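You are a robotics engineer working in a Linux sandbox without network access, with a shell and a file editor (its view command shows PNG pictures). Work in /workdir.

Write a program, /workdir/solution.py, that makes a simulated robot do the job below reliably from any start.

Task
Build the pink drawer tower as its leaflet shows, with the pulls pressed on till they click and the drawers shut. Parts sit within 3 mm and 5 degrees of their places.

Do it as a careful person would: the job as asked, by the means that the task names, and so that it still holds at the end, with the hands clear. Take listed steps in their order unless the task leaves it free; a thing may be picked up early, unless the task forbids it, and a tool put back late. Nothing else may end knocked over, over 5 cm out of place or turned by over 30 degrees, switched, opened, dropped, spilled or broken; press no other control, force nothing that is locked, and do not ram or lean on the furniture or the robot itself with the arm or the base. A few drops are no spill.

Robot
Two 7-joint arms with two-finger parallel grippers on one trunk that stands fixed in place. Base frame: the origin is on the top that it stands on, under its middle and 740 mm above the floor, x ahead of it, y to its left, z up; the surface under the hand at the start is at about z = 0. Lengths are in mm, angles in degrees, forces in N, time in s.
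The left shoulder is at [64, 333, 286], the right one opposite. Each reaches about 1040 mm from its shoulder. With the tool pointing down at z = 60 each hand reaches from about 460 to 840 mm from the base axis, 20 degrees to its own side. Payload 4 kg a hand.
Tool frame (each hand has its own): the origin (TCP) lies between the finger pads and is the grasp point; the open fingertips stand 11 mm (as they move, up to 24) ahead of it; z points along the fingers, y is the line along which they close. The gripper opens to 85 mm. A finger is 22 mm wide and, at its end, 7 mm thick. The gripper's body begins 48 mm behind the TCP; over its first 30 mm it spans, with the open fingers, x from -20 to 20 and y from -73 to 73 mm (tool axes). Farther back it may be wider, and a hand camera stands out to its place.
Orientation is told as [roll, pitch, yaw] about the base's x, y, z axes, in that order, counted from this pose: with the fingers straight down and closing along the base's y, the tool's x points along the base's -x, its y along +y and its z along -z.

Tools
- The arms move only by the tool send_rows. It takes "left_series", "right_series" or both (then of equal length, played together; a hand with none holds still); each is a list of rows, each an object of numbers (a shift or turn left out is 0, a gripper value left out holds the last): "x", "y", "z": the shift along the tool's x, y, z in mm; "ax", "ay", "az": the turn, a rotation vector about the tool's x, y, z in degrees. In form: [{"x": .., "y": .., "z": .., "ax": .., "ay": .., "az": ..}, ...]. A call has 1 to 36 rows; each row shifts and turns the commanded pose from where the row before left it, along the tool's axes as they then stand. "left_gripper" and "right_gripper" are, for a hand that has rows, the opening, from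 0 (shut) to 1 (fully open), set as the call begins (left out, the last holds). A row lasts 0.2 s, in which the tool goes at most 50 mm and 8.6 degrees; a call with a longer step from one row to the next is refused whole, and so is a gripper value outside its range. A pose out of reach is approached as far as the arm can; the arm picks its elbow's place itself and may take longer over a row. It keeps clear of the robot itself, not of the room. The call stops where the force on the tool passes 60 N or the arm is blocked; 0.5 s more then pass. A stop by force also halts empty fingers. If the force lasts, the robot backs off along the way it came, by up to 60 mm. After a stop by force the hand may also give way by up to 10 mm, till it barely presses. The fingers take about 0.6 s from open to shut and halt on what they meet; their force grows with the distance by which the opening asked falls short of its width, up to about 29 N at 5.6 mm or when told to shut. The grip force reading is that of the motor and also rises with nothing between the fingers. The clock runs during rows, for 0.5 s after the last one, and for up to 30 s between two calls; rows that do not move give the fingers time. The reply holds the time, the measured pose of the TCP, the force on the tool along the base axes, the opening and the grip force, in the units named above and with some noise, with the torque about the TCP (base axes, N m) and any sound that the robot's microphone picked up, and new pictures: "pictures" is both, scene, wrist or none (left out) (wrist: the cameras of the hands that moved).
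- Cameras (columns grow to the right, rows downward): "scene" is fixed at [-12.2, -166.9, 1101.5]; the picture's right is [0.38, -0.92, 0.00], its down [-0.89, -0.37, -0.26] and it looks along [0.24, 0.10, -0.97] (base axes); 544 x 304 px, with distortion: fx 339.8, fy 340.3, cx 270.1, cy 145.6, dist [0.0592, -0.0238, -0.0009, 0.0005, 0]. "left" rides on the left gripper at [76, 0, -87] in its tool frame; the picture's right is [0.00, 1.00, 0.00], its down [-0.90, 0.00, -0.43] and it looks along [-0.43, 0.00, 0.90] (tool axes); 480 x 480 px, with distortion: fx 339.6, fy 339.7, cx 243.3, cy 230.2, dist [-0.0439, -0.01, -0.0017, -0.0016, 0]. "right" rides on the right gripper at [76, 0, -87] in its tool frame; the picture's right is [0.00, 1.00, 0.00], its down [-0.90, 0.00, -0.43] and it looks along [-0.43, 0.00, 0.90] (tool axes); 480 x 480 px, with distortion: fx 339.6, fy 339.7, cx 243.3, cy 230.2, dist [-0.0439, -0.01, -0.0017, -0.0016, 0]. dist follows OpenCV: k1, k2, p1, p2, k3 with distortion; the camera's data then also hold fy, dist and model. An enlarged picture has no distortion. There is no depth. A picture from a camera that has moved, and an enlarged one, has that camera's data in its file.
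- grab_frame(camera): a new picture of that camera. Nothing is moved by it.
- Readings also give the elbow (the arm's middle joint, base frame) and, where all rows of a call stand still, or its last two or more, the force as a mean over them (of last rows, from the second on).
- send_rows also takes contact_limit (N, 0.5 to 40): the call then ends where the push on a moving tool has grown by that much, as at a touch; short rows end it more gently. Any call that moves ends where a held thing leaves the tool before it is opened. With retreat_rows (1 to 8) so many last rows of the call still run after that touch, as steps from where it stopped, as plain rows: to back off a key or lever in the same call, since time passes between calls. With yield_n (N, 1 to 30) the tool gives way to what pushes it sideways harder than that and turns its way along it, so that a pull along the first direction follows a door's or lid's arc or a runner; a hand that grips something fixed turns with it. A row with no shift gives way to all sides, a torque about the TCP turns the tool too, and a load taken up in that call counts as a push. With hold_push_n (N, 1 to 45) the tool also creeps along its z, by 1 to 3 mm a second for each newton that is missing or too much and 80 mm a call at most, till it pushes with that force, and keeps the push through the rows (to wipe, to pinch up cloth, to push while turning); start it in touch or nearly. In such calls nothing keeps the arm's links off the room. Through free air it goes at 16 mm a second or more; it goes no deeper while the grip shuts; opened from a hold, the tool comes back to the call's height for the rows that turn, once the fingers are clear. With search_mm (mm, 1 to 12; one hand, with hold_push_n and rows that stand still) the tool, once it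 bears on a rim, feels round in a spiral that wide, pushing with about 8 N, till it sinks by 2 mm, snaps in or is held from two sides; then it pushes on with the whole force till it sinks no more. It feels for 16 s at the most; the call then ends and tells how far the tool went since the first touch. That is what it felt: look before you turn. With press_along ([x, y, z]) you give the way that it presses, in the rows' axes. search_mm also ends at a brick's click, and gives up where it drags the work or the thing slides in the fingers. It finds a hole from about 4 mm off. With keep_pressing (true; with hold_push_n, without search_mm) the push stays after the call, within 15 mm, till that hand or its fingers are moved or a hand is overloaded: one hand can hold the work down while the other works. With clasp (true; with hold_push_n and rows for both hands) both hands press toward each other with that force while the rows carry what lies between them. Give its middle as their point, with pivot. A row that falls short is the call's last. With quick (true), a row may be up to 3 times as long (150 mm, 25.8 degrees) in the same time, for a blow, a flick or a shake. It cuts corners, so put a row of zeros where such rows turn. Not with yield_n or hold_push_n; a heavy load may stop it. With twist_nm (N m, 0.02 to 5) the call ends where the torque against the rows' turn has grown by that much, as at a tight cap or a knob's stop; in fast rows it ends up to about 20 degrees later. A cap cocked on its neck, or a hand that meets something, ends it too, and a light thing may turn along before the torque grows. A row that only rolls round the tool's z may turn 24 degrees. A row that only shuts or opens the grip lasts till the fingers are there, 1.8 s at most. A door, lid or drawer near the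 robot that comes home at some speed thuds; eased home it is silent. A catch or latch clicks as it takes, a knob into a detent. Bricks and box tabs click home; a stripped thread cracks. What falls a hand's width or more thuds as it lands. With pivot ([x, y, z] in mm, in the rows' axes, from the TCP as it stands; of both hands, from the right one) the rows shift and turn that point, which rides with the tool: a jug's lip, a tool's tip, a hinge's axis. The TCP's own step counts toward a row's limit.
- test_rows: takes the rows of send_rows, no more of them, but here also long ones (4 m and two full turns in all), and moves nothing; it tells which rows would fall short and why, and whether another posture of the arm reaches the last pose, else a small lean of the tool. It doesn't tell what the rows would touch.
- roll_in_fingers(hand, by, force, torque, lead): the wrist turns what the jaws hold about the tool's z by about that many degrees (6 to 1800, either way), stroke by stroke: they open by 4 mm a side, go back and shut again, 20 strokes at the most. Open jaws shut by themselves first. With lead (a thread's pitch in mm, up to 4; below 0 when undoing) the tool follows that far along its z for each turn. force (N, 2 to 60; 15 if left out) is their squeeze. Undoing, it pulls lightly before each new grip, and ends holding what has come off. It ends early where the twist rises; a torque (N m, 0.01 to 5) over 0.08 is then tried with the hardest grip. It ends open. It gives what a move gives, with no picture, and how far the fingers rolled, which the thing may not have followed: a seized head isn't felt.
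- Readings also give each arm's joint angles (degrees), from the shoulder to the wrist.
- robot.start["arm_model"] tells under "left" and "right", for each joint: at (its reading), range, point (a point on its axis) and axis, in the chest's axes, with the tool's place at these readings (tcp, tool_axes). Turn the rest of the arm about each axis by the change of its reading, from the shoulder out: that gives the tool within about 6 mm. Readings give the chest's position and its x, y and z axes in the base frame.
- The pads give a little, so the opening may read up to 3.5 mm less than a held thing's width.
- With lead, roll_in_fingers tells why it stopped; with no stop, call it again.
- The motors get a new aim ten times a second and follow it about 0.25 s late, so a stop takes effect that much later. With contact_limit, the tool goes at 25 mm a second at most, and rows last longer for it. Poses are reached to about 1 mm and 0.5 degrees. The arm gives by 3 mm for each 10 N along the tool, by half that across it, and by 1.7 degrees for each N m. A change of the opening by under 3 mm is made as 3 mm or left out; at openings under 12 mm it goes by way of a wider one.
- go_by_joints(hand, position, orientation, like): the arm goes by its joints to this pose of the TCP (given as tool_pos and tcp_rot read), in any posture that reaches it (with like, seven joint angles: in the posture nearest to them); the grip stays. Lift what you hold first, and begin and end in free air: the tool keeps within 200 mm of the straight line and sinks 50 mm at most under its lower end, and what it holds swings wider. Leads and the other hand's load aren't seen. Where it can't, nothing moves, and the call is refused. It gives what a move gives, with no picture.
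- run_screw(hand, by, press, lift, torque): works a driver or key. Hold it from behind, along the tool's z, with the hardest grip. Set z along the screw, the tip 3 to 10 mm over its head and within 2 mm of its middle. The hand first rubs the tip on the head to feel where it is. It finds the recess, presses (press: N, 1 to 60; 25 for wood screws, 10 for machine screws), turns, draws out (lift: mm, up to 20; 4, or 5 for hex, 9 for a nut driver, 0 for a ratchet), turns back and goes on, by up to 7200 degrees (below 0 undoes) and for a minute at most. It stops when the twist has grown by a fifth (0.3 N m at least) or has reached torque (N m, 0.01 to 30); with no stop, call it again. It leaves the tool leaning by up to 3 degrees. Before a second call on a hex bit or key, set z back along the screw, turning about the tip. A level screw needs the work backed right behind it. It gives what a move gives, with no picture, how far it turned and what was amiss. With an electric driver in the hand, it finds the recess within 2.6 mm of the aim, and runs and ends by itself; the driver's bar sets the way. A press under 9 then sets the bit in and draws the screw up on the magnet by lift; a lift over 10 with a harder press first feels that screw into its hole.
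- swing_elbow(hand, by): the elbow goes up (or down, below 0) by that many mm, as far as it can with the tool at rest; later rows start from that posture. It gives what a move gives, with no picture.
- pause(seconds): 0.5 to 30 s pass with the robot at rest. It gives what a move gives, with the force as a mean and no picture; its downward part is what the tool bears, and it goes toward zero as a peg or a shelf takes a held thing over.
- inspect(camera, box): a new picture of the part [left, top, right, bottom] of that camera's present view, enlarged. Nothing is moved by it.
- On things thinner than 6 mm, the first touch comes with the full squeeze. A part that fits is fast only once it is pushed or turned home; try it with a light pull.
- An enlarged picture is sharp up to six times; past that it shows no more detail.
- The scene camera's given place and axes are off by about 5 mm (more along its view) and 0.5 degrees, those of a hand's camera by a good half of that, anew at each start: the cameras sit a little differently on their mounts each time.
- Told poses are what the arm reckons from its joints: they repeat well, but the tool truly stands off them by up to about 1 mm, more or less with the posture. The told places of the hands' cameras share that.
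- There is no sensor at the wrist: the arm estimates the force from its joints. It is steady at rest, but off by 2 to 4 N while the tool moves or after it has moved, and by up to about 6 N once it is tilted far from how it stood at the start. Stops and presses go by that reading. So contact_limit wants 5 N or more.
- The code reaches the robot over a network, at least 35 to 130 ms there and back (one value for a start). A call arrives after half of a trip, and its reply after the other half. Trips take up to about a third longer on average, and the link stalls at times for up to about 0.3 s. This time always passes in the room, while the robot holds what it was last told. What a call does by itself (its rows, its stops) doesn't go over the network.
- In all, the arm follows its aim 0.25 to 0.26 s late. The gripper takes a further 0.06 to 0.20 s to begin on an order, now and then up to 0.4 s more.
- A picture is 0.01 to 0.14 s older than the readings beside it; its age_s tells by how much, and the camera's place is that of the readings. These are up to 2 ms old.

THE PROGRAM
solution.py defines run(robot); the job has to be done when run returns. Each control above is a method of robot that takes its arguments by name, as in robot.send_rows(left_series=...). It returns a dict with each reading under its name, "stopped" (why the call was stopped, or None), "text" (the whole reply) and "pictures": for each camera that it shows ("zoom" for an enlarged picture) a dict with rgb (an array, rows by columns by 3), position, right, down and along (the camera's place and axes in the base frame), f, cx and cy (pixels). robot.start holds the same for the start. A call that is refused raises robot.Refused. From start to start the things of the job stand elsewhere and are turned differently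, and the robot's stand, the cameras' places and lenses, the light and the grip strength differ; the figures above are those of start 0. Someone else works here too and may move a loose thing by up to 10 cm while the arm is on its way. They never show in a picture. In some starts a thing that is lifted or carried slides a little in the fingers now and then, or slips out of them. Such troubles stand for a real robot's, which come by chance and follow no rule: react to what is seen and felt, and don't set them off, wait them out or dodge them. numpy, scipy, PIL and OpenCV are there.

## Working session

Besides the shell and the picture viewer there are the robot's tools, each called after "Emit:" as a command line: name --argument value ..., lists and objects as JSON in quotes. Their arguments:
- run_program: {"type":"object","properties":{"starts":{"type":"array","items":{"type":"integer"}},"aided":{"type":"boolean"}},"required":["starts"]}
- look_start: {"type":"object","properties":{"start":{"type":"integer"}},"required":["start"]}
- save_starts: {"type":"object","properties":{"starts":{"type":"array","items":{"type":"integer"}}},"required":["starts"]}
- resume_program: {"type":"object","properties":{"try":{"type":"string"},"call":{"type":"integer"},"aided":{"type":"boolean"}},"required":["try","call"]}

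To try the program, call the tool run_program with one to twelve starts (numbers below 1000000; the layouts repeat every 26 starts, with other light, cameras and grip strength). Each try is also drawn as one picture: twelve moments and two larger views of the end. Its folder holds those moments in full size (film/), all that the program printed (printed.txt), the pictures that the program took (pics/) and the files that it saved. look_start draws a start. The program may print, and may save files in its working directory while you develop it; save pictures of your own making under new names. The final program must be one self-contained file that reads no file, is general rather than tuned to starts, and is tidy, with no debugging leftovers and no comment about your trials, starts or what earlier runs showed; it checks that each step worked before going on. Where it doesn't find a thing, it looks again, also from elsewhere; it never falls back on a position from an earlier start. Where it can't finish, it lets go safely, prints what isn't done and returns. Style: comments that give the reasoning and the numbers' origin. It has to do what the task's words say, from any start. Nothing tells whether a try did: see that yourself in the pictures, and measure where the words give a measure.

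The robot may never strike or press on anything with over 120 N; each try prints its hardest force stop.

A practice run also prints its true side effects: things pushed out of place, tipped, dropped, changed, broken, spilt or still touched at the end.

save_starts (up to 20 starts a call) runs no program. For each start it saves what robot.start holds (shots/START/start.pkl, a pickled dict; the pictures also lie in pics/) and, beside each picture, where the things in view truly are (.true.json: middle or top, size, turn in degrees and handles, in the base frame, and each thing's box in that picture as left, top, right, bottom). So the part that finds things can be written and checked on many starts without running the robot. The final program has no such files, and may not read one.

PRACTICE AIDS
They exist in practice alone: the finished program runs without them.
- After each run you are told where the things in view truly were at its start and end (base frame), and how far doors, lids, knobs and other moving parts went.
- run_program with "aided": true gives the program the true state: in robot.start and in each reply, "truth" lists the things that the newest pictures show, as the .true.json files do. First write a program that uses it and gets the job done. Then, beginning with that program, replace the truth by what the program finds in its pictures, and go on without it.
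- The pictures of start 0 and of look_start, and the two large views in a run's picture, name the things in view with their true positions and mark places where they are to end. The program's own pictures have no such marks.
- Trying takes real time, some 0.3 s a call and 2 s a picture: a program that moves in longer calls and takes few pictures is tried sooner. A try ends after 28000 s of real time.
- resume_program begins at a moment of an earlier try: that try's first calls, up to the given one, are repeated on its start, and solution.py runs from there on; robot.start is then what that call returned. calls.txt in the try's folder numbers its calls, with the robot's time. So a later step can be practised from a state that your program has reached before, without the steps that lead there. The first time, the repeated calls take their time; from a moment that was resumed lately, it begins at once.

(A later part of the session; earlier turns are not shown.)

```bash
cd /workdir && wc -l src/* && cat build.sh && cat src/40_robot.py
```

```text
    22 src/00_head.py
    94 src/10_frames.py
   233 src/20_shapes.py
   380 src/30_vision.py
   329 src/40_robot.py
   223 src/45_find.py
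   182 src/50_world.py
   132 src/52_hunt.py
   210 src/55_grips.py
   173 src/60_travel.py
   128 src/65_survey.py
   326 src/66_track.py
   154 src/70_hands.py
   247 src/80_job.py
   124 src/90_dev.py
  2957 total
#!/bin/bash
# ./build.sh [stop_at [run_dir checkpoint]]   |   ./build.sh final
cd /workdir
if [ "$1" = final ]; then cat src/[0-8]*.py | grep -v '# dev$' > solution.py; exit; fi
cat src/*.py > solution.py
python3 - "$@" <<'P' >> solution.py
import sys, pickle, zlib, base64, glob
a = sys.argv[1:]
print(f'\nSTOP_AT = {a[0] if a else 99}'); import os; print('DROPS =', os.environ.get('DROPS', '{}')); print('LIMIT =', os.environ.get('LIMIT', '4000')); print('AT =', os.environ.get('AT', 'None'))
if len(a) > 1:
    d = glob.glob(f'runs/{a[1]}*')[0]
    start = pickle.loads(zlib.decompress(open(d + '/start.z', 'rb').read())); state = pickle.load(open(f'{d}/ck{int(a[2]):02d}.pkl', 'rb'))
    print(f'STATE = "{base64.b64encode(zlib.compress(pickle.dumps((start, state)))).decode()}"')
    print('resume', d, 'call', state['n'], file=sys.stderr)
else:
    print('STATE = None')
P
python3 -c "import solution"


# ------------------------------------------------------------------ the robot's own shape


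def tool_at(heading, pitch):
    """The tool pointing down, its camera on the side away from `heading`; a pitch leans the camera towards the vertical."""
    return turn(Z, heading) @ turn(Y, pitch) @ DOWN


def tip_ahead(opening):
    """How far the fingertips stand ahead of the TCP (found by touching the table)."""
    return float(np.interp(opening, [0, 12, 25, 38, 51, 68, 85], [24.2, 24.5, 24.0, 23.0, 20.8, 16.9, 11.0]))


def finger_boxes(opening, steps=((37, 50, 16), (50, 65, 20), (65, 80, 20), (80, 110, 20)), palm=48):
    """Pads, finger backs, their linkage and the palm, in the tool frame. The linkage comes in `steps`:
    from and to how far behind the fingertips, and half its thickness. The palm begins `palm` mm behind the TCP."""
    tip, half = tip_ahead(opening), opening / 2
    knuckle, crank = half + 32, 63 + 0.14 * opening
    boxes = []
    for k in (-1, 1):
        boxes += [[[-11, k * half, tip - 38], [11, k * (half + 7.5), tip]],
                  [[-8, k * (half + 7.5), tip - 38], [8, k * (half + 14), tip - 6]]]
        for z0, z1, wide in steps:
            outer = np.interp(z1, [45, 90], [knuckle, crank])
            inner = np.interp(z1, [42, 85], [half, min(half, 6)])
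            boxes.append([[-wide, k * inner, tip - z1], [wide, k * outer, tip - z0]])
    boxes.append([[-20, -40, -78], [20, 40, -palm]])
    return np.sort(np.array(boxes, float), axis=1)


def finger_blinds(opening):
    """What of the gripper hides things from its own camera, which sees past the slim outer links and the round palm."""
    return finger_boxes(opening, ((38, 43, 8), (43, 49, 13), (49, 56, 13), (56, 64, 13), (64, 74, 14), (74, 110, 16)), 57)


# The gripper's round body, the hand camera on its bracket, the wrist and the sensor housing on it.
WRIST_BOXES = np.array([[[-38, -27, -150], [38, 27, -78]], [[-27, -38, -150], [27, 38, -78]],
                        [[30, -17, -130], [98, 17, -78]], [[-46, -46, -350], [46, 46, -150]],
                        [[40, -48, -172], [80, 48, -130]]], float)

FOOT_BOXES = column(47, 350, 8)  # an arm's round foot, up to the top of its shoulder

# The mast between the arms: its foot, its clamp and its pole, which leans backwards.
MAST_BOXES = np.array([[[-52, -52, 0], [52, 52, 70]], [[-125, -26, 70], [84, 26, 115]],
                       [[-90, -22, 115], [22, 22, 330]], [[-200, -22, 330], [-40, 22, 700]]], float)


class Chain:
    """One arm's joints, to know beforehand what it reaches and where its links go."""

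    def __init__(self, model, chest):
        self.at, self.range = np.array(model['at']), np.array(model['range'])
        self.points, self.axes = apply(chest, model['point']), unit(np.array(model['axis']) @ chest[:3, :3].T)
        home = shift(*model['tcp'])
        home[:3, :3] = np.array(model['tool_axes']).T
        self.home = tidy(chest @ home)
        self.handed = np.sign(self.axes[6] @ self.home[:3, 2])  # the arms' joints count opposite ways
        self.shoulder = np.r_[self.points[0, :2], self.points[1, 2]]

    def forward(self, q):
        """For rows of joint angles: the joints' points and axes, and the tool's pose."""
        R, t = np.tile(np.eye(3), (len(q), 1, 1)), np.zeros((len(q), 3))
        points, axes = [], []
        for point, axis, angle in zip(self.points, self.axes, (q - self.at).T):
            points.append(R @ point + t)
            axes.append(R @ axis)
            R = R @ Rotation.from_rotvec(angle[:, None] * axis, degrees=True).as_matrix()
            t = points[-1] - R @ point
        tool = np.tile(np.eye(4), (len(q), 1, 1))
        tool[:, :3, :3], tool[:, :3, 3] = R @ self.home[:3, :3], R @ self.home[:3, 3] + t
        return np.stack(points, 1), np.stack(axes, 1), tool

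    def solve(self, goals):
        """Joint angles with the elbow straight up (joint 3 at 0), and by how many degrees each stays clear of its ends."""
        goals = np.asarray(goals)
        wrist = goals[:, :3, 3] - 310 * goals[:, :3, 2] - self.shoulder
        q = np.tile([0.0, 30, 0, 90, 0, 60, 0], (len(goals), 1))
        q[:, 0] = np.degrees(np.arctan2(wrist[:, 1], wrist[:, 0])) * np.sign(self.axes[0, 2])
        free = [0, 1, 3, 4, 5]
        for _ in range(24):
            points, axes, tool = self.forward(q)
            ahead = tool[:, None, :3, 2]
            miss = np.c_[goals[:, :3, 3] - tool[:, :3, 3], 300 * (goals[:, :3, 2] - tool[:, :3, 2])]
            J = np.concatenate([np.cross(axes, tool[:, None, :3, 3] - points), 300 * np.cross(axes, ahead)], -1)[:, free]
            step = np.degrees(np.linalg.solve(J @ J.transpose(0, 2, 1) + 50 * np.eye(5), J @ miss[..., None])[..., 0])
            q[:, free] += step * np.minimum(1, 20 / np.maximum(abs(step).max(1, keepdims=True), 1e-9))
            if abs(step).max() < 0.05:
                break
        roll = np.arctan2(dot(np.cross(tool[:, :3, 0], goals[:, :3, 0]), axes[:, 6]), dot(tool[:, :3, 0], goals[:, :3, 0]))
        q[:, 6] = np.degrees(roll)
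        return q, np.where(norm(miss) < 3, self.slack(q), -norm(miss))

    def track(self, q, poses):
        """The joint angles at each of the poses, from each row of q on. Rows move the joints as little as can be,
        so the elbow drifts aside as the hand turns."""
        q, out = np.array(q, float, ndmin=2), []
        for pose in poses:
            for _ in range(2):
                points, axes, tool = self.forward(q)
                twist = Rotation.from_matrix(pose[:3, :3] @ tool[:, :3, :3].transpose(0, 2, 1)).as_rotvec()
                miss = np.c_[pose[:3, 3] - tool[:, :3, 3], twist]
                J = np.concatenate([np.cross(axes, tool[:, None, :3, 3] - points), axes], -1).transpose(0, 2, 1)
                q = q + np.degrees(np.linalg.pinv(J) @ miss[..., None])[..., 0]
            out.append(q)
        return np.stack(out, 1)

    def postures(self, pose):
        """Joint angles for one pose with the elbow straight up, and ever farther to either side."""
        out = [self.solve([pose])[0][0]]
        for side in (-1, 1):
            q = out[0]
            for _ in range(3):
                points, axes, tool = (a[0] for a in self.forward(q[None]))
                J = np.c_[np.cross(axes, tool[:3, 3] - points), axes].T
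                idle = np.linalg.svd(J)[2][-1]
                q = self.track(q + 16 * side * idle * np.sign(idle[2]), [pose])[0, 0]
                out.append(q)
        return np.array(out)[[0, 1, 4, 2, 5, 3, 6]]

    def slack(self, q):
        """By how many degrees the joints stay clear of their ends."""
        slack = np.minimum(q - self.range[:, 0], self.range[:, 1] - q)
        slack[:, 3] = np.minimum(slack[:, 3], (q[:, 3] - 12) / 2)  # a stretched elbow has no reach to spare
        slack[:, 5] = np.minimum(slack[:, 5], q[:, 5] - 5)  # and a straight wrist can't turn every way
        return slack.min(1)

    def spine(self, q):
        """Points along the middle of the arm from its foot to its fingers; all of it lies within 55 mm of them."""
        points, _, tool = self.forward(np.atleast_2d(q))
        hand = [tool[:, :3, :3] @ point + tool[:, :3, 3] for point in ([50, 0, -120], [0, 0, -20])]
        ends = [points[:, 0] * [1, 1, 0]] + [points[:, k] for k in (1, 3, 5, 6)] + hand
        return np.concatenate([np.linspace(a, b, 8, axis=1) for a, b in zip(ends, ends[1:])], 1)

    def polar(self, pose):
        """Bearing from the shoulder, distance from it and height."""
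        x, y = pose[:2, 3] - self.shoulder[:2]
        return np.array([np.degrees(np.arctan2(y, x)), np.hypot(x, y), pose[2, 3]])

    def at_polar(self, pose, bearing, radius, z):
        pose = pose.copy()
        pose[:3, 3] = apply(flat(*self.shoulder[:2], z, bearing), [radius, 0, 0])
        return pose

    def swing(self, a, b, roll):
        """Poses from a to b round the shoulder; the hand turns the way that the last joint, now at `roll`, allows."""
        q = self.solve([a, b])[0]
        q[0, 6] = roll + wrap(q[0, 6] - roll)
        start, end = self.polar(a), self.polar(b)
        way = np.hypot(np.radians(end[0] - start[0]) * max(start[1], end[1]), norm(end[1:] - start[1:]))
        turns = abs(q[1] - q[0])
        steps = int(max(way / 30, turns.max() / 8, (turns @ [1, 0, 0, 0, 1, 0, 1] + norm(rotvec(inv(a) @ b))) / 16)) + 1
        shares = np.arange(1, steps) / steps
        tools = self.forward(q[0] + shares[:, None] * (q[1] - q[0]))[2] if steps > 1 else []
        return [self.at_polar(tool, *(start + s * (end - start))) for tool, s in zip(tools, shares)] + [b]


# ------------------------------------------------------------------ moving


class Setback(Exception):
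    """A step didn't work out, but may at another try."""


class NoWay(Setback):
    """An arm can't get somewhere; nothing has been touched."""


class Impasse(Exception):
    """The job can't be finished."""


def between(a, b, mm, degrees):
    """Poses on the straight way from a to b (b included), with steps no longer than given."""
    rv = rotvec(inv(a) @ b)
    n = int(max(1, np.ceil(norm(b[:3, 3] - a[:3, 3]) / mm), np.ceil(norm(rv) / degrees)))
    return [shift(*(b[:3, 3] - a[:3, 3]) * k / n) @ a @ turn(rv * k / n) for k in range(1, n + 1)]


class Arm:
    """One arm: its readings, and the pose last commanded, on which rows build."""

    def __init__(self, rig, name):
        self.rig, self.name = rig, name
        start = rig.robot.start
        chest = shift(*start['chest position'])
        chest[:3, :3] = np.array(start['chest axes']).T
        self.chain = Chain(start['arm_model'][name], chest)
        self.aim, self.mount = self.pose, np.eye(4)
        self.held, self.grasp, self.width = None, None, None  # the part in the hand, its pose there and its width
        self.sample = Picture(start['pictures'][name])
        self.told_camera = inv(self.pose) @ self.sample.told

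    def reading(self, key):
        return np.array(self.rig.reply[f'{self.name}_{key}'], float)

    @property
    def pose(self):
        T = shift(*self.reading('tool_pos'))
        T[:3, :3] = Rotation.from_euler('xyz', self.reading('tcp_rot'), degrees=True).as_matrix()
        return T @ DOWN

    @property
    def opening(self):
        return float(self.reading('gripper_width'))

    @property
    def joints(self):
        return self.reading('joint angles')

    @property
    def arrived(self):
        miss = six_of(inv(self.pose) @ self.aim)
        return norm(miss[:3]) < 6.5 and norm(miss[3:]) < 3

    @property
    def camera(self):
        """The camera's pose in the tool frame."""
        return self.told_camera @ self.mount

    @property
    def points(self):
        """Points on the hand and on what it holds, in the tool frame; an empty hand gets room to open and shut."""
        if self.held:
            return np.vstack([finger_points(self.width), WRIST_POINTS, apply(self.grasp, self.held.shape.edges[::2, :3])])
        return np.vstack([finger_points(14), finger_points(50), finger_points(85), WRIST_POINTS])

    @property
    def air(self):
        """How far to keep over things on the way; a load may have slid down in the fingers."""
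        return 28.0 if self.held else 15.0

    def blinds(self, pose, load=True):
        """What of the hand and its load may stand in a camera's view."""
        fingers = [(pose, finger_blinds(self.width if self.held else self.opening))]
        return fingers + [(pose @ self.grasp, self.held.shape.boxes)] if self.held and load else fingers

    def send(self, poses, opening=None, **options):
        """Plays the poses as rows. Returns why the arm stopped, or None."""
        if opening is not None:
            options[f'{self.name}_gripper'] = float(np.clip(opening / 85, 0, 1))
        poses = [p for a, b in zip([self.aim] + poses, poses) for p in between(a, b, 48, 8.4)]
        for first in range(0, len(poses), 36):
            rows = []
            for pose in poses[first:first + 36]:
                step = np.round(six_of(inv(self.aim) @ pose), 3)
                rows.append(dict(zip(('x', 'y', 'z', 'ax', 'ay', 'az'), map(float, step))))
                self.aim = tidy(self.aim @ nudge(step))
            stopped = self.rig.call('send_rows', **{f'{self.name}_series': rows}, **options)
            if stopped or 'hold_push_n' in options:
                self.aim = self.pose
            if stopped:
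                return stopped
        return None

    def line(self, goal, mm=25.0, **options):
        return self.send(between(self.aim, goal, mm, 7.0), **options)

    def slide(self, by, mm=25.0, **options):
        return self.line(shift(*by) @ self.aim, mm, **options)

    def settle(self, goal, mm=0.35, degrees=0.3):
        """The joints have play, so the aim is shifted till the reading meets the goal.
        Returns whether the hand is free; if it stays farther behind than the play allows, it rests on something."""
        limit = min((self.pose - self.aim)[2, 3] + 2.2, 4.0)
        for _ in range(4):
            miss = six_of(inv(self.pose) @ goal)
            if (self.pose - self.aim)[2, 3] > limit:
                return False
            if norm(miss[:3]) < mm and norm(miss[3:]) < degrees:
                break
            self.send([self.aim @ nudge(0.8 * miss)] * 2)
        return True

    def fingers(self, opening):
        """The fingers need 0.6 s and may start 0.6 s late; the call itself adds 0.5 s."""
        return self.send([self.aim] * 4, opening)

    def let_go(self):
        part, self.held = self.held, None
        part.pose = self.pose @ self.grasp
        return part

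    def snap(self, box=None):
        """A picture of the whole view, or an enlarged one of a box in it."""
        robot = self.rig.robot
        if box is None:
            data = robot.grab_frame(camera=self.name)['pictures'][self.name]
        else:
            data = robot.inspect(camera=self.name, box=[int(v) for v in box])['pictures']['zoom']
        picture = Picture(data, self.mount, self.blinds(self.pose) + [(np.eye(4), self.rig.trunk)])
        picture.arm = self
        return picture

    def foresee(self, pose):
        """What the camera would have in view with the tool at this pose."""
        picture = copy.copy(self.sample)
        picture.told, picture.mount = pose @ self.told_camera, self.mount
        picture.blinds = self.blinds(pose)
        return picture


class Rig:
    """The robot with its last readings."""

    def __init__(self, robot):
        self.robot, self.reply, self.heard = robot, robot.start, ''
        self.arms = [Arm(self, 'left'), Arm(self, 'right')]
        self.trunk = np.vstack([FOOT_BOXES + arm.chain.shoulder * [1, 1, 0] for arm in self.arms] + [MAST_BOXES])

    def call(self, name, **arguments):
        self.reply = getattr(self.robot, name)(**arguments)
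        self.heard += str(self.reply.get('heard') or '')
        log_call(self, name, arguments)  # dev
        for arm in self.arms:
            if arm.held and (arm.opening < 0.3 * arm.width or 'left the tool' in str(self.reply['stopped'])):
                arm.aim = arm.pose
                part = arm.let_go()
                part.lost = True
                raise Setback(f'the {part.kind} slipped out of the fingers')
        return self.reply['stopped']

    @property
    def free_arms(self):
        return [arm for arm in self.arms if not arm.held]

    def other(self, arm):
        return self.arms[arm is self.arms[0]]
```

```bash
cd /workdir && AT='(659, "divider")' ./build.sh 18 033_start172 17 && ls runs | tail -8
```

```text
032_start167
033_start168
033_start169
033_start170
033_start172
033_start174
033_start175
034_start174resume runs/033_start172 call 649
```

Emit:
resume_program --try "033_start172" --call 659

```text
start 172: the program ran to its end; ended at 1869 s after 211 calls; force stops 0; side effects: none; picture: runs/035_start172/film.png
truly, at the start (base frame, mm): tower base middle [296.0, -38.0, 9.0], turned -70.0 degrees; side wall middle [319.0, 93.0, 33.0], turned -85.0 degrees; side wall middle [315.0, 133.0, 33.0], turned -85.0 degrees; tower drawer middle [225.0, -190.0, 15.0], turned -117.0 degrees; drawer divider middle [402.0, -334.0, 17.0], turned -88.0 degrees; tower shelf middle [460.0, 94.0, 9.0], turned -95.0 degrees; side wall middle [311.0, 173.0, 33.0], turned -85.0 degrees; side wall middle [308.0, 212.0, 33.0], turned -85.0 degrees; tower drawer middle [205.0, -315.0, 15.0], turned -84.0 degrees; drawer divider middle [446.0, -332.0, 17.0], turned -88.0 degrees; tower shelf middle [522.0, 309.0, 9.0],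 turned -21.0 degrees; side wall middle [304.0, 252.0, 33.0], turned -85.0 degrees; side wall middle [301.0, 292.0, 33.0], turned -85.0 degrees; tower drawer middle [444.0, -211.0, 15.0], turned -99.0 degrees; drawer divider middle [490.0, -331.0, 17.0], turned -88.0 degrees; tower top middle [452.0, -82.0, 8.0], turned 88.0 degrees
truly, at the end (base frame, mm): tower shelf middle [299.0, -37.0, 94.0], turned -70.0 degrees; side wall middle [284.0, 6.0, 118.0], turned 110.0 degrees; side wall middle [314.0, -79.0, 118.0], turned 110.0 degrees; tower drawer middle [293.0, -39.0, 108.0], turned -70.0 degrees; drawer divider middle [298.0, -38.0, 110.0], turned 111.0 degrees; tower top middle [452.0, -82.0, 8.0], turned 88.0 degrees; brush cup middle [333.0, -360.0, 24.0], turned 174.0 degrees; drawer pull middle [237.0, -60.0, 109.0], turned -71.0 degrees; drawer pull middle [237.0, -59.0, 67.0], turned -70.0 degrees; slotted board middle [446.0, -360.0, 6.0], turned -88.0 degrees; tower leaflet middle [638.0, -49.0, 133.0], turned -92.0 degrees; peg board middle [309.0, 193.0, 7.0], turned -85.0 degrees
```

```bash
cd /workdir && cat src/55_grips.py src/60_travel.py
```

```text
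# ------------------------------------------------------------------ choosing a grip

# Where a part can be pinched: a frame whose y is the closing line, the half sizes of what lies between the pads,
# and a bonus for holding it near its middle.
PINCHES = dict(
    base=[(flat(0, 54.5, 13), (11, 1.5, 5), 0)],
    wall=[(flat(0, 0, 17, 90), (19, 6, 17), 0)],
    drawer=[(flat(0, -52.6, 22), (11, 1.4, 8), 0), (flat(0, 52.6, 22), (11, 1.4, 8), -0.1), (flat(0, 0, 18, 90), (19, 38, 12), 0)]
    + [(flat(k * 36.6, y, 22, 90), (11, 1.4, 8), -0.2) for k in (-1, 1) for y in (-18, 18)],
    divider=[(flat(0, 0, 17), (15, 1.5, 8), 0)],
    shelf=[(flat(k * 37.75, 0, 4, 90), (15, 13.25, 4), 0) for k in (-1, 1)]
    + [(flat(0, -46.25, 4), (11, 9.75, 4), -0.2), (flat(0, 44.25, 4), (11, 11.75, 4), -0.3)],
    top=[(flat(0, -4.5, 11), (11, 9.2, 5), 0), (flat(0, 21.2, 11), (11, 34.8, 5), -0.1),
         (flat(0, -49.2, 11), (15, 6.8, 5), -0.4)],
    pull=[(flat(0, -1, 5.25, 90), (6.5, 13, 5.25), 0), (flat(0, -5, 5.25), (5, 10.5, 5.25), -0.2)],
    cup=[(flat(0, 0, 36, yaw), (2, 21, 12), 0) for yaw in range(0, 180, 30)])

# Poorer pinches for parts that have fallen over: a frame and half sizes as above, and the spots (x, z) in that frame to which
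# a corner of the pads may reach. Those that close along a part's length let the hand turn it upright; the others only move it.
MAKESHIFTS = dict(
    wall=[(flat(0, y, 41), (1, 3, 6.5), (-4.5, 4.5), (3, 5, 7, 9)) for y in (-PEG_Y, PEG_Y)]
    + [(shift(z=17) @ turn(X, 90), (6, 17, 19), (-4, 4), (-11, 11))],
    divider=[(flat(0, 0, 12.5, 90), (1.3, 34.5, 8.5), (-0.4, 0.4), (-11, 5, 7, 11)),
             (shift(z=12.5) @ turn(X, 90), (15, 12.5, 1.3), (-11, 11), (-0.4, 0.4))],
    drawer=[(shift(z=15) @ turn(X, 90), (38, 15, 54), (-24, 24), (-40, 40))],
    cup=[(flat(0, 0, 24, 90), (2, 21, 24), (-14, -8, 8, 14), (-12, -6, 0, 6, 12))])


def opening_for(width):
    """5 mm of air on either side; under 12 mm the fingers would first swing wider."""
    return float(np.clip(width + 10, 14, 85))


@functools.cache
def finger_points(opening):
    boxes = finger_boxes(opening)
    slim = boxes[:, 1, 2] > tip_ahead(opening) - 20
    return np.vstack([skin(boxes[slim], 4), skin(boxes[~slim], 9)])


WRIST_POINTS = skin(WRIST_BOXES, 16)


@dataclasses.dataclass
class Grips:
    """Tool poses in a part's frame, each with the width gripped and a cost that grows as the pads' area shrinks."""
    poses: np.ndarray
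    widths: np.ndarray
    costs: np.ndarray

    @staticmethod
    def of(rows):
        return Grips(*map(np.array, zip(*rows)))


def face_points(half_x, half_z):
    return np.stack(np.meshgrid(np.linspace(-half_x, half_x, 21), [0], np.linspace(-half_z, half_z, 21)), -1).reshape(-1, 3)


def proper_grips(kind):
    """The pads lie flat whichever way the tool leans about the closing line."""
    for frame, (half_x, half_y, half_z), bonus in PINCHES[kind]:
        face, full = face_points(half_x, half_z), min(1, 11 / half_x) * min(1, 9 / half_z)
        offsets = dict(pull=np.arange(-12, 13, 2), cup=[0]).get(kind, [0, 11 - half_x, half_x - 11] if half_x > 11 else [0])
        for lean, side, offset in itertools.product(np.arange(0, 360, 7.5), (0, 180), offsets):
            tool = turn(Y, lean) @ DOWN @ turn(Z, side) @ shift(offset)
            local = apply(inv(tool), face)
            depths = local[abs(local[:, 0]) <= 11, 2]
            for tip in np.arange(min(depths.max(), depths.min() + 20), depths.min() + 3.5, -max(0.8, half_z / 8)):
                share = np.sum(depths <= tip) / len(face) / full
                if share > 0.22:
                    cost = 0.01 * abs(offset) - bonus - np.log(min(share, 1))
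                    yield frame @ tool @ shift(z=tip - tip_ahead(2 * half_y)), 2 * half_y, cost


def makeshift_grips(kind):
    for frame, (half_x, half_y, half_z), xs, zs in MAKESHIFTS.get(kind, []):
        for lean, side, edge, x, z in itertools.product(np.arange(0, 360, 7.5), (0, 180), (-11, 11), xs, zs):
            tip = shift(x, 0, z) @ turn(Y, lean) @ DOWN @ turn(Z, side) @ shift(edge)
            local = apply(inv(tip), face_points(half_x, half_z))
            area = 4 * half_x * half_z * np.mean((abs(local[:, 0]) <= 11) & (abs(local[:, 2] + 15) <= 15))
            if area > 2.5:
                yield frame @ tip @ shift(z=-tip_ahead(2 * half_y)), 2 * half_y, 3 + 0.5 * np.log(200 / area)


@functools.cache
def grips_of(kind, makeshift=False):
    return Grips.of([*proper_grips(kind), *(makeshift_grips(kind) if makeshift else ())])


def rough_grips(part):
    """Grips across a small part's outline, however it lies; it may turn in them, so they only serve to get it into the open."""
    hull = apply(part.pose, part.shape.hull)
    for yaw, pitch, cant in itertools.product(range(0, 360, 15), (0, -20, 20, -42, 42), (0, -15, 15)):
        tool = shift(*hull.mean(0)) @ tool_at(yaw, pitch) @ turn(X, cant)
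        local = apply(inv(tool), hull)
        width, middle = 2.0 * round(np.ptp(local[:, 1]) / 2), (local[:, 1].min() + local[:, 1].max()) / 2
        for offset, tip in itertools.product((0, -5, 5, -9, 9), (6, 4, 2, 0)):
            cost = 3 + (abs(offset) - tip + width) / 10
            yield inv(part.pose) @ tool @ shift(offset, middle, tip - tip_ahead(width)), width, cost


def lean_of(tools):
    return np.degrees(np.arccos(np.clip(-tools[..., 2, 2], -1, 1)))


def drawn_back(tools):
    """The tool poses 25 mm back along the way that fingers come to a part: from above, but parallel to their pads."""
    across, out = tools[..., :3, 1], tools.copy()
    out[..., :3, 3] += 25 * unit(Z - across * across[..., 2:])
    return out


def room_costs(world, part, pose, grips, widths):
    """How well a hand can come to a part at some pose with each grip.
    Infinite where it would come within 1.5 mm of something; less room than 4, 10 or 25 mm costs a little."""
    tools, around = pose @ grips, world.terrain(pose[:3, 3], 330, 1.0, [part])
    cost, back = np.where(lean_of(tools) < 61, (lean_of(tools) / 35) ** 2, np.inf), drawn_back(tools)
    ways = unit((back - tools)[:, :3, 3])
    _, firsts, groups = np.unique(np.c_[widths, np.round(12 * ways)], axis=0, return_index=True, return_inverse=True)
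    for group, first in enumerate(firsts):
        shut, apart = finger_points(widths[first]), finger_points(opening_for(widths[first]))
        tips = shut[shut[:, 2] > shut[:, 2].max() - 1]
        # The part itself is mapped as the fingers meet it, and raised out of the map's floor.
        slope = np.degrees(np.arccos(min(1, ways[first, 2])))
        level = shift(z=400) @ turn(unit(np.cross(ways[first], Z)), slope) @ shift(*-pose[:3, 3])
        itself = Terrain([(level @ pose, part.shape.boxes)], (0, 0), 150, 1.0)
        tests = [(around, tools, tips, 1.5, 0.8, np.inf), (itself, level @ tools, apart, 1.5, 0.8, np.inf),
                 (around, tools, apart, 1.5, 0.8, np.inf), (around, tools, shut, 1.5, 0.8, np.inf),
                 (around, tools, WRIST_POINTS, 8, 6, np.inf), (around, tools, WRIST_POINTS, 25, 20, 0.4),
                 (around, tools, apart, 4, 0.8, 0.4), (around, tools, apart, 10, 0.8, 0.15)]
        if ways[first, 2] < 0.995:
            tests += [(around, back, apart, 1.5, 0.8, np.inf), (around, back, WRIST_POINTS, 8, 6, np.inf)]
        for terrain, poses, points, margin, air, fine in tests:
            open_ones = np.flatnonzero((groups.ravel() == group) & np.isfinite(cost))
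            for some in np.array_split(open_ones, len(open_ones) // 300 + 1):
                cost[some] += np.where(terrain.headroom(poses[some], points, margin) < air, fine, 0)
    return cost


def reach_cost(world, arm, tools):
    """Infinite for poses out of the arm's reach, there or 50 mm higher; being near a joint's end costs a little."""
    rounded = np.round(tools.reshape(-1, 16) / ([0.01, 0.01, 0.01, 12] * 4))  # poses within 12 mm are worked out only once
    _, first, back = np.unique(rounded, axis=0, return_index=True, return_inverse=True)
    room = np.minimum(*(world.reach(arm, shift(z=z) @ tools[first])[1] for z in (0, 50)))[back.ravel()]
    return np.where(room > 4, 0.8 * np.maximum(1 - room / 20, 0) ** 2, np.inf)


def grip_costs(world, part, pose, grips, fit=True):
    """For each arm and each grip: the cost of holding the part at this pose. Only the grips that are `fit` are tried."""
    costs = np.full((2, len(grips.poses)), np.inf)
    some = np.flatnonzero(fit & (lean_of(pose @ grips.poses) < 61))
    room = room_costs(world, part, pose, grips.poses[some], grips.widths[some])
    some, room = some[np.isfinite(room)], room[np.isfinite(room)]
    if len(some):
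        costs[:, some] = [room + reach_cost(world, arm, pose @ grips.poses[some]) for arm in world.rig.arms]
    return costs


class Seat:
    """Where a part is to go: `place` in the frame of the part `host`, or on the table if that is None.
    It meets its guides `entry` mm above, and belongs to a `step` of the leaflet."""

    def __init__(self, place, host=None, entry=0.0, step=None):
        self.place, self.host, self.entry, self.step = place, host, entry, step

    @property
    def goal(self):
        return self.host.pose @ self.place if self.host else self.place

    def miss(self, pose):
        """The shift and the turn by which a pose is off."""
        return six_of(inv(self.goal) @ pose)


@dataclasses.dataclass
class Plan:
    """Which arm takes which part by which grip (the tool's pose on the part), and to which seat."""
    arm: Arm
    part: Part
    grip: np.ndarray
    width: float
    seat: Seat
    cost: float


def plan_move(world, part, grips, seats, stops=(), shunned=()):
    """The first move on a part's best way to one of the seats, or None. On the way it may be laid down at up to three
    of the stops and be taken anew. Grips like those of the `shunned` plans cost more."""
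    fit = bool(stops) | np.any([lean_of(seat.goal @ grips.poses) < 61 for seat in seats], axis=0)
    here = grip_costs(world, part, part.pose, grips, fit) + grips.costs
    if np.isinf(here).all():
        return None
    for old in (plan for plan in shunned if plan.part is part):
        alike = (np.einsum('nij,ij->n', grips.poses[:, :3, :3], old.grip[:3, :3]) > 2.8) & (grips.widths == old.width)
        here[world.rig.arms.index(old.arm)] += 1.5 * alike
    fit = bool(stops) | np.isfinite(here).any(0)
    # A poor grip counts twice at a seat, where the part has to keep its place in the fingers.
    ends = ways = [(seat, grip_costs(world, part, seat.goal, grips, fit) + grips.costs * (grips.costs > 2)) for seat in seats]
    halts = [(stop, grip_costs(world, part, stop.goal, grips)) for stop in stops]
    for _ in range(3):
        onward = np.min([costs for _, costs in ways], axis=0) + grips.costs
        ways = ends + [(stop, costs + 2 + (costs + onward).min()) for stop, costs in halts]
    seat, total = min(((seat, here + costs) for seat, costs in ways), key=lambda way: way[1].min())
    if np.isinf(total).all():
        return None
    side, k = np.unravel_index(total.argmin(), total.shape)
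    return Plan(world.rig.arms[side], part, grips.poses[k], grips.widths[k], seat, total.min())


# ------------------------------------------------------------------ getting about


class Pilot:
    """Moves the arms through free air."""

    # By how much a way may rise, and be drawn towards the middle of the arm's reach; the shorter detours come first.
    DETOURS = sorted(itertools.product((0, 30, 70, 120, 180, 250, 330, 420), (0, 70, 160, 300)), key=lambda d: d[0] + 0.6 * d[1])

    def __init__(self, world):
        self.world, self.rig, self.parked = world, world.rig, set()

    def unfold(self):
        """Draws each hand up and back along its own arm, where the way must be free, and sets its elbow upright."""
        for arm in self.rig.arms:
            bearing, radius, z = arm.chain.polar(arm.aim)
            arm.slide(25 * Z)
            arm.line(arm.chain.at_polar(arm.aim, bearing, min(radius, 330), 400))
        for arm in self.rig.arms:
            goal = arm.aim @ turn(Z, -arm.chain.handed * arm.chain.solve([arm.aim])[0][0, 6])
            self.take_posture(arm, goal, arm.chain.solve([goal])[0][0])
            self.parked.add(arm)

    def take_posture(self, arm, pose, q):
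        angles = Rotation.from_matrix((pose @ DOWN)[:3, :3]).as_euler('xyz', degrees=True)
        with contextlib.suppress(self.rig.robot.Refused):
            self.rig.call('go_by_joints', hand=arm.name, position=pose[:3, 3].tolist(), orientation=angles.tolist(),
                          like=q.tolist())
        arm.aim = arm.pose

    def route(self, arm, goal, terrain):
        """The lowest way to the goal that keeps well over everything: up, round the shoulder and down, if need be with
        the hand upright. A long way also keeps 70 mm over the table, for someone may have moved a part into it."""
        chain, start, points = arm.chain, arm.aim, arm.points
        snug = min(2, *terrain.headroom([start, goal], points, 4)) - 1

        def clear(poses, margin, air):
            q, room = self.world.reach(arm, poses)
            reached = room.min() > min(1, room[0] - 1) and np.all(abs(np.diff(q[:, 6])) < 60)
            return reached and terrain.headroom(poses, points, margin).min() >= air

        straight = [start] + between(start, goal, 12, 5)
        if norm(rotvec(inv(start) @ goal)) < 25 and len(straight) < 16 and clear(straight, 8, arm.air - 7):
            return between(start, goal, 25, 7)
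        polars = chain.polar(start), chain.polar(goal)
        upright = [flat(*pose[:3, 3], yaw_of(pose @ DOWN)) @ DOWN for pose in (start, goal)]
        for margin, ends, (rise, draw) in itertools.product((24, 12, 4), ((start, goal), upright), self.DETOURS):
            least = [pose[2, 3] + max(0, 70 - apply(pose, points)[:, 2].min()) for pose in ends]
            a, b = (chain.at_polar(pose, bearing, radius + np.clip(380 - radius, -draw, draw), max(z, min(least) + rise))
                    for pose, (bearing, radius, _), z in zip(ends, polars, least))
            if terrain.headroom([a, b], points, margin).min() < arm.air or self.world.reach(arm, [a, b])[1].min() < 1:
                continue
            across = chain.swing(a, b, arm.joints[6])
            # Slanting legs begin with a lift, to come out from between the neighbours.
            up, down = (between(p, shift(z=min(40, (top - p)[2, 3])) @ p, 25, 7) for p, top in ((start, a), (goal, b)))
            up, down = up + between(up[-1], a, 25, 7), down + between(down[-1], b, 25, 7)
            if clear([a] + across, margin, arm.air) and clear([start] + up, 4, snug) and clear([goal] + down, 4, snug):
                return up + across + down[::-1] + [goal]
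        return None

    @staticmethod
    def gap(spines, others):
        """The air between two arms. Their feet can't give way, and are left to the map of heights."""
        return spatial.cKDTree(others[:, 8:].reshape(-1, 3)).query(spines[:, 8:].reshape(-1, 3))[0].min() - 110

    def make_way(self, arm, poses):
        """Parks the other arm high, near its own shoulder and as far as may be from these poses of `arm`."""
        other = self.rig.other(arm)
        spines, here = arm.chain.spine(arm.chain.solve(poses)[0]), arm.chain.spine(arm.joints)
        air, least = (self.gap(s, other.chain.spine(other.joints)) for s in (spines, here))
        if other in self.parked and air > 50:
            return
        terrain, side = self.world.terrain(), np.sign(other.chain.shoulder[1])
        spots = np.array([other.chain.at_polar(tool_at(side * bearing + 180 + roll, 0), side * bearing, radius, z)
                          for bearing in range(-50, 110, 10) for radius, z in ((290, 420), (380, 420), (380, 560))
                          for roll in (-90, 0, 90)])
        q, room = self.world.reach(other, spots)
        gaps = np.array([self.gap(spines, spine[None]) for spine in other.chain.spine(q)])
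        better = gaps > (air + 5 if other in self.parked else min(air, 20) - 5)
        fit = better & (room > 10) & (terrain.headroom(spots, other.points, 24) > 30)
        for k in [k for k in np.argsort(0.1 * abs(q - other.joints).max(1) - np.minimum(gaps, 220)) if fit[k]][:12]:
            path = self.route(other, spots[k], terrain)
            if path and self.gap(other.chain.spine(other.chain.solve(path)[0]), here) > min(least - 10, 0):
                self.follow(other, path)
                self.parked.add(other)
                air = gaps[k]
                break
        if air < -15:  # the links are slimmer than reckoned, and the arms keep clear of each other by themselves
            raise NoWay('the other arm has nowhere to go')

    def safe_run(self, arm, postures, poses):
        """For each posture: through how many poses the elbow stays high and off the walls, and the joints off their ends."""
        q = arm.chain.track(postures, poses).reshape(-1, 7)
        least = min(14, self.world.elbow_room(arm, arm.joints)[0] - 2)
        sideways = abs(np.sin(np.radians(q[:, 1])) * np.sin(np.radians(q[:, 2])))
        safe = (self.world.elbow_room(arm, q) > least) & (arm.chain.slack(q) > 1) & (sideways < 0.3)
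        return np.cumprod(safe.reshape(-1, len(poses)), axis=1).sum(1)

    def follow(self, arm, path, beyond=()):
        """Goes along a path, and on the way sets the elbow anew before it drifts too far.
        The last posture also serves for the poses `beyond`."""
        poses, fresh = path + list(beyond), False
        while poses:
            run = self.safe_run(arm, arm.joints, poses)[0]
            if run < min(len(poses), 6) and not fresh:
                postures = arm.chain.postures(arm.aim)
                postures = postures[self.world.elbow_room(arm, postures) > 14]
                runs, fresh = self.safe_run(arm, postures, poses) if len(postures) else [0], True
                if max(runs) > run:
                    self.take_posture(arm, arm.aim, postures[np.argmax(runs)])
                continue
            ahead = len(poses) - len(beyond)
            if ahead == 0 and (run == len(poses) or fresh):
                break
            if run == 0:
                raise NoWay(f'the {arm.name} elbow has no room')
            leg = poses[:min(ahead, run if run == len(poses) else max(1, run - 2))]
            stopped = arm.send(leg) or not arm.arrived and arm.send([arm.aim] * 4)
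            if stopped:
                raise Setback(f'the {arm.name} arm was stopped: {stopped}')
            if not arm.arrived:
                arm.aim = arm.pose
                raise NoWay(f'the {arm.name} arm fell short')
            poses, fresh = poses[len(leg):], False

    def go(self, arm, goal, then=None):
        """Takes the arm to a pose in free air, from which it may go straight on to the pose `then`."""
        path = self.route(arm, goal, self.world.terrain())
        if path is None:
            raise NoWay(f'no way for the {arm.name} arm')
        beyond = [] if then is None else between(goal, then, norm((then - goal)[:3, 3]) / 2.5 + 1, 180)
        self.make_way(arm, [arm.aim] + path + beyond)
        self.parked.discard(arm)
        self.follow(arm, path, beyond)

    def above(self, arm, pose, least=25.0):
        """The pose raised till the hand and its load are in free air."""
        terrain = self.world.terrain(pose[:3, 3], 360, 2.0)
        rises = [max(least, arm.air + 1 - terrain.headroom(pose, arm.points, margin)[0]) for margin in (12, 6, 2)]
        return shift(z=next((r for r in rises if r < 140), 70)) @ pose

    def rise(self, arm):
        """Lifts a hand into free air from wherever it has come to stand."""
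        arm.aim = arm.pose
        if self.world.terrain(arm.aim[:3, 3], 360, 2.0).headroom(arm.aim, arm.points, 6)[0] < arm.air:
            arm.line(self.above(arm, arm.aim, 10), 8)

    def view(self, arms, target, distance, unlike=(), slant=0.0, toward=(0, 0, 0)):
        """Takes a hand camera to where it sees the target clear of the fingers, from about `distance`, and `slant` degrees
        off the vertical, if it can be `toward` some side. The hand is turned otherwise than in the poses `unlike`."""
        terrain, choices = self.world.terrain(), []
        tools = np.array([tool_at(heading, pitch) for heading in range(0, 360, 20) for pitch in (-20, -8, 2, 14, 32, 50)])
        for arm in arms:
            sight = tools[:, :3, :3] @ arm.camera[:3, :3] @ unit([0, -0.2, 1])
            cost = 2.5 * (np.arccos(np.clip(-sight[:, 2], -1, 1)) - np.radians(slant)) ** 2
            cost += (lean_of(tools) / 60) ** 2 - 6 * sight @ toward
            for pose in unlike:
                cost += np.maximum(tools[:, :3, 0] @ pose[:3, 0] + 0.4, 0) ** 2
            for stretch in (1, 1.25, 1.55, 0.85):
                poses = tools.copy()
                poses[:, :3, 3] = target - stretch * distance * sight - tools[:, :3, :3] @ arm.camera[:3, 3]
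                q, room = self.world.reach(arm, poses)
                total = cost + 3 * abs(np.log(stretch)) + abs(q - arm.joints).max(1) / 500 + np.maximum(1 - room / 25, 0)
                total += 0.4 * (terrain.headroom(poses, arm.points, 24) < 20) + 0.3 * (arm in self.parked)
                fit = (room > 6) & (sight[:, 2] < -0.7) & (terrain.headroom(poses, arm.points, 12) > arm.air)
                choices += [(c, arm, pose) for c, pose in zip(total[fit], poses[fit])]
        for _, arm, pose in sorted(choices, key=lambda c: c[0])[:8]:
            with contextlib.suppress(NoWay):
                self.go(arm, pose)
                return arm
        return None
```

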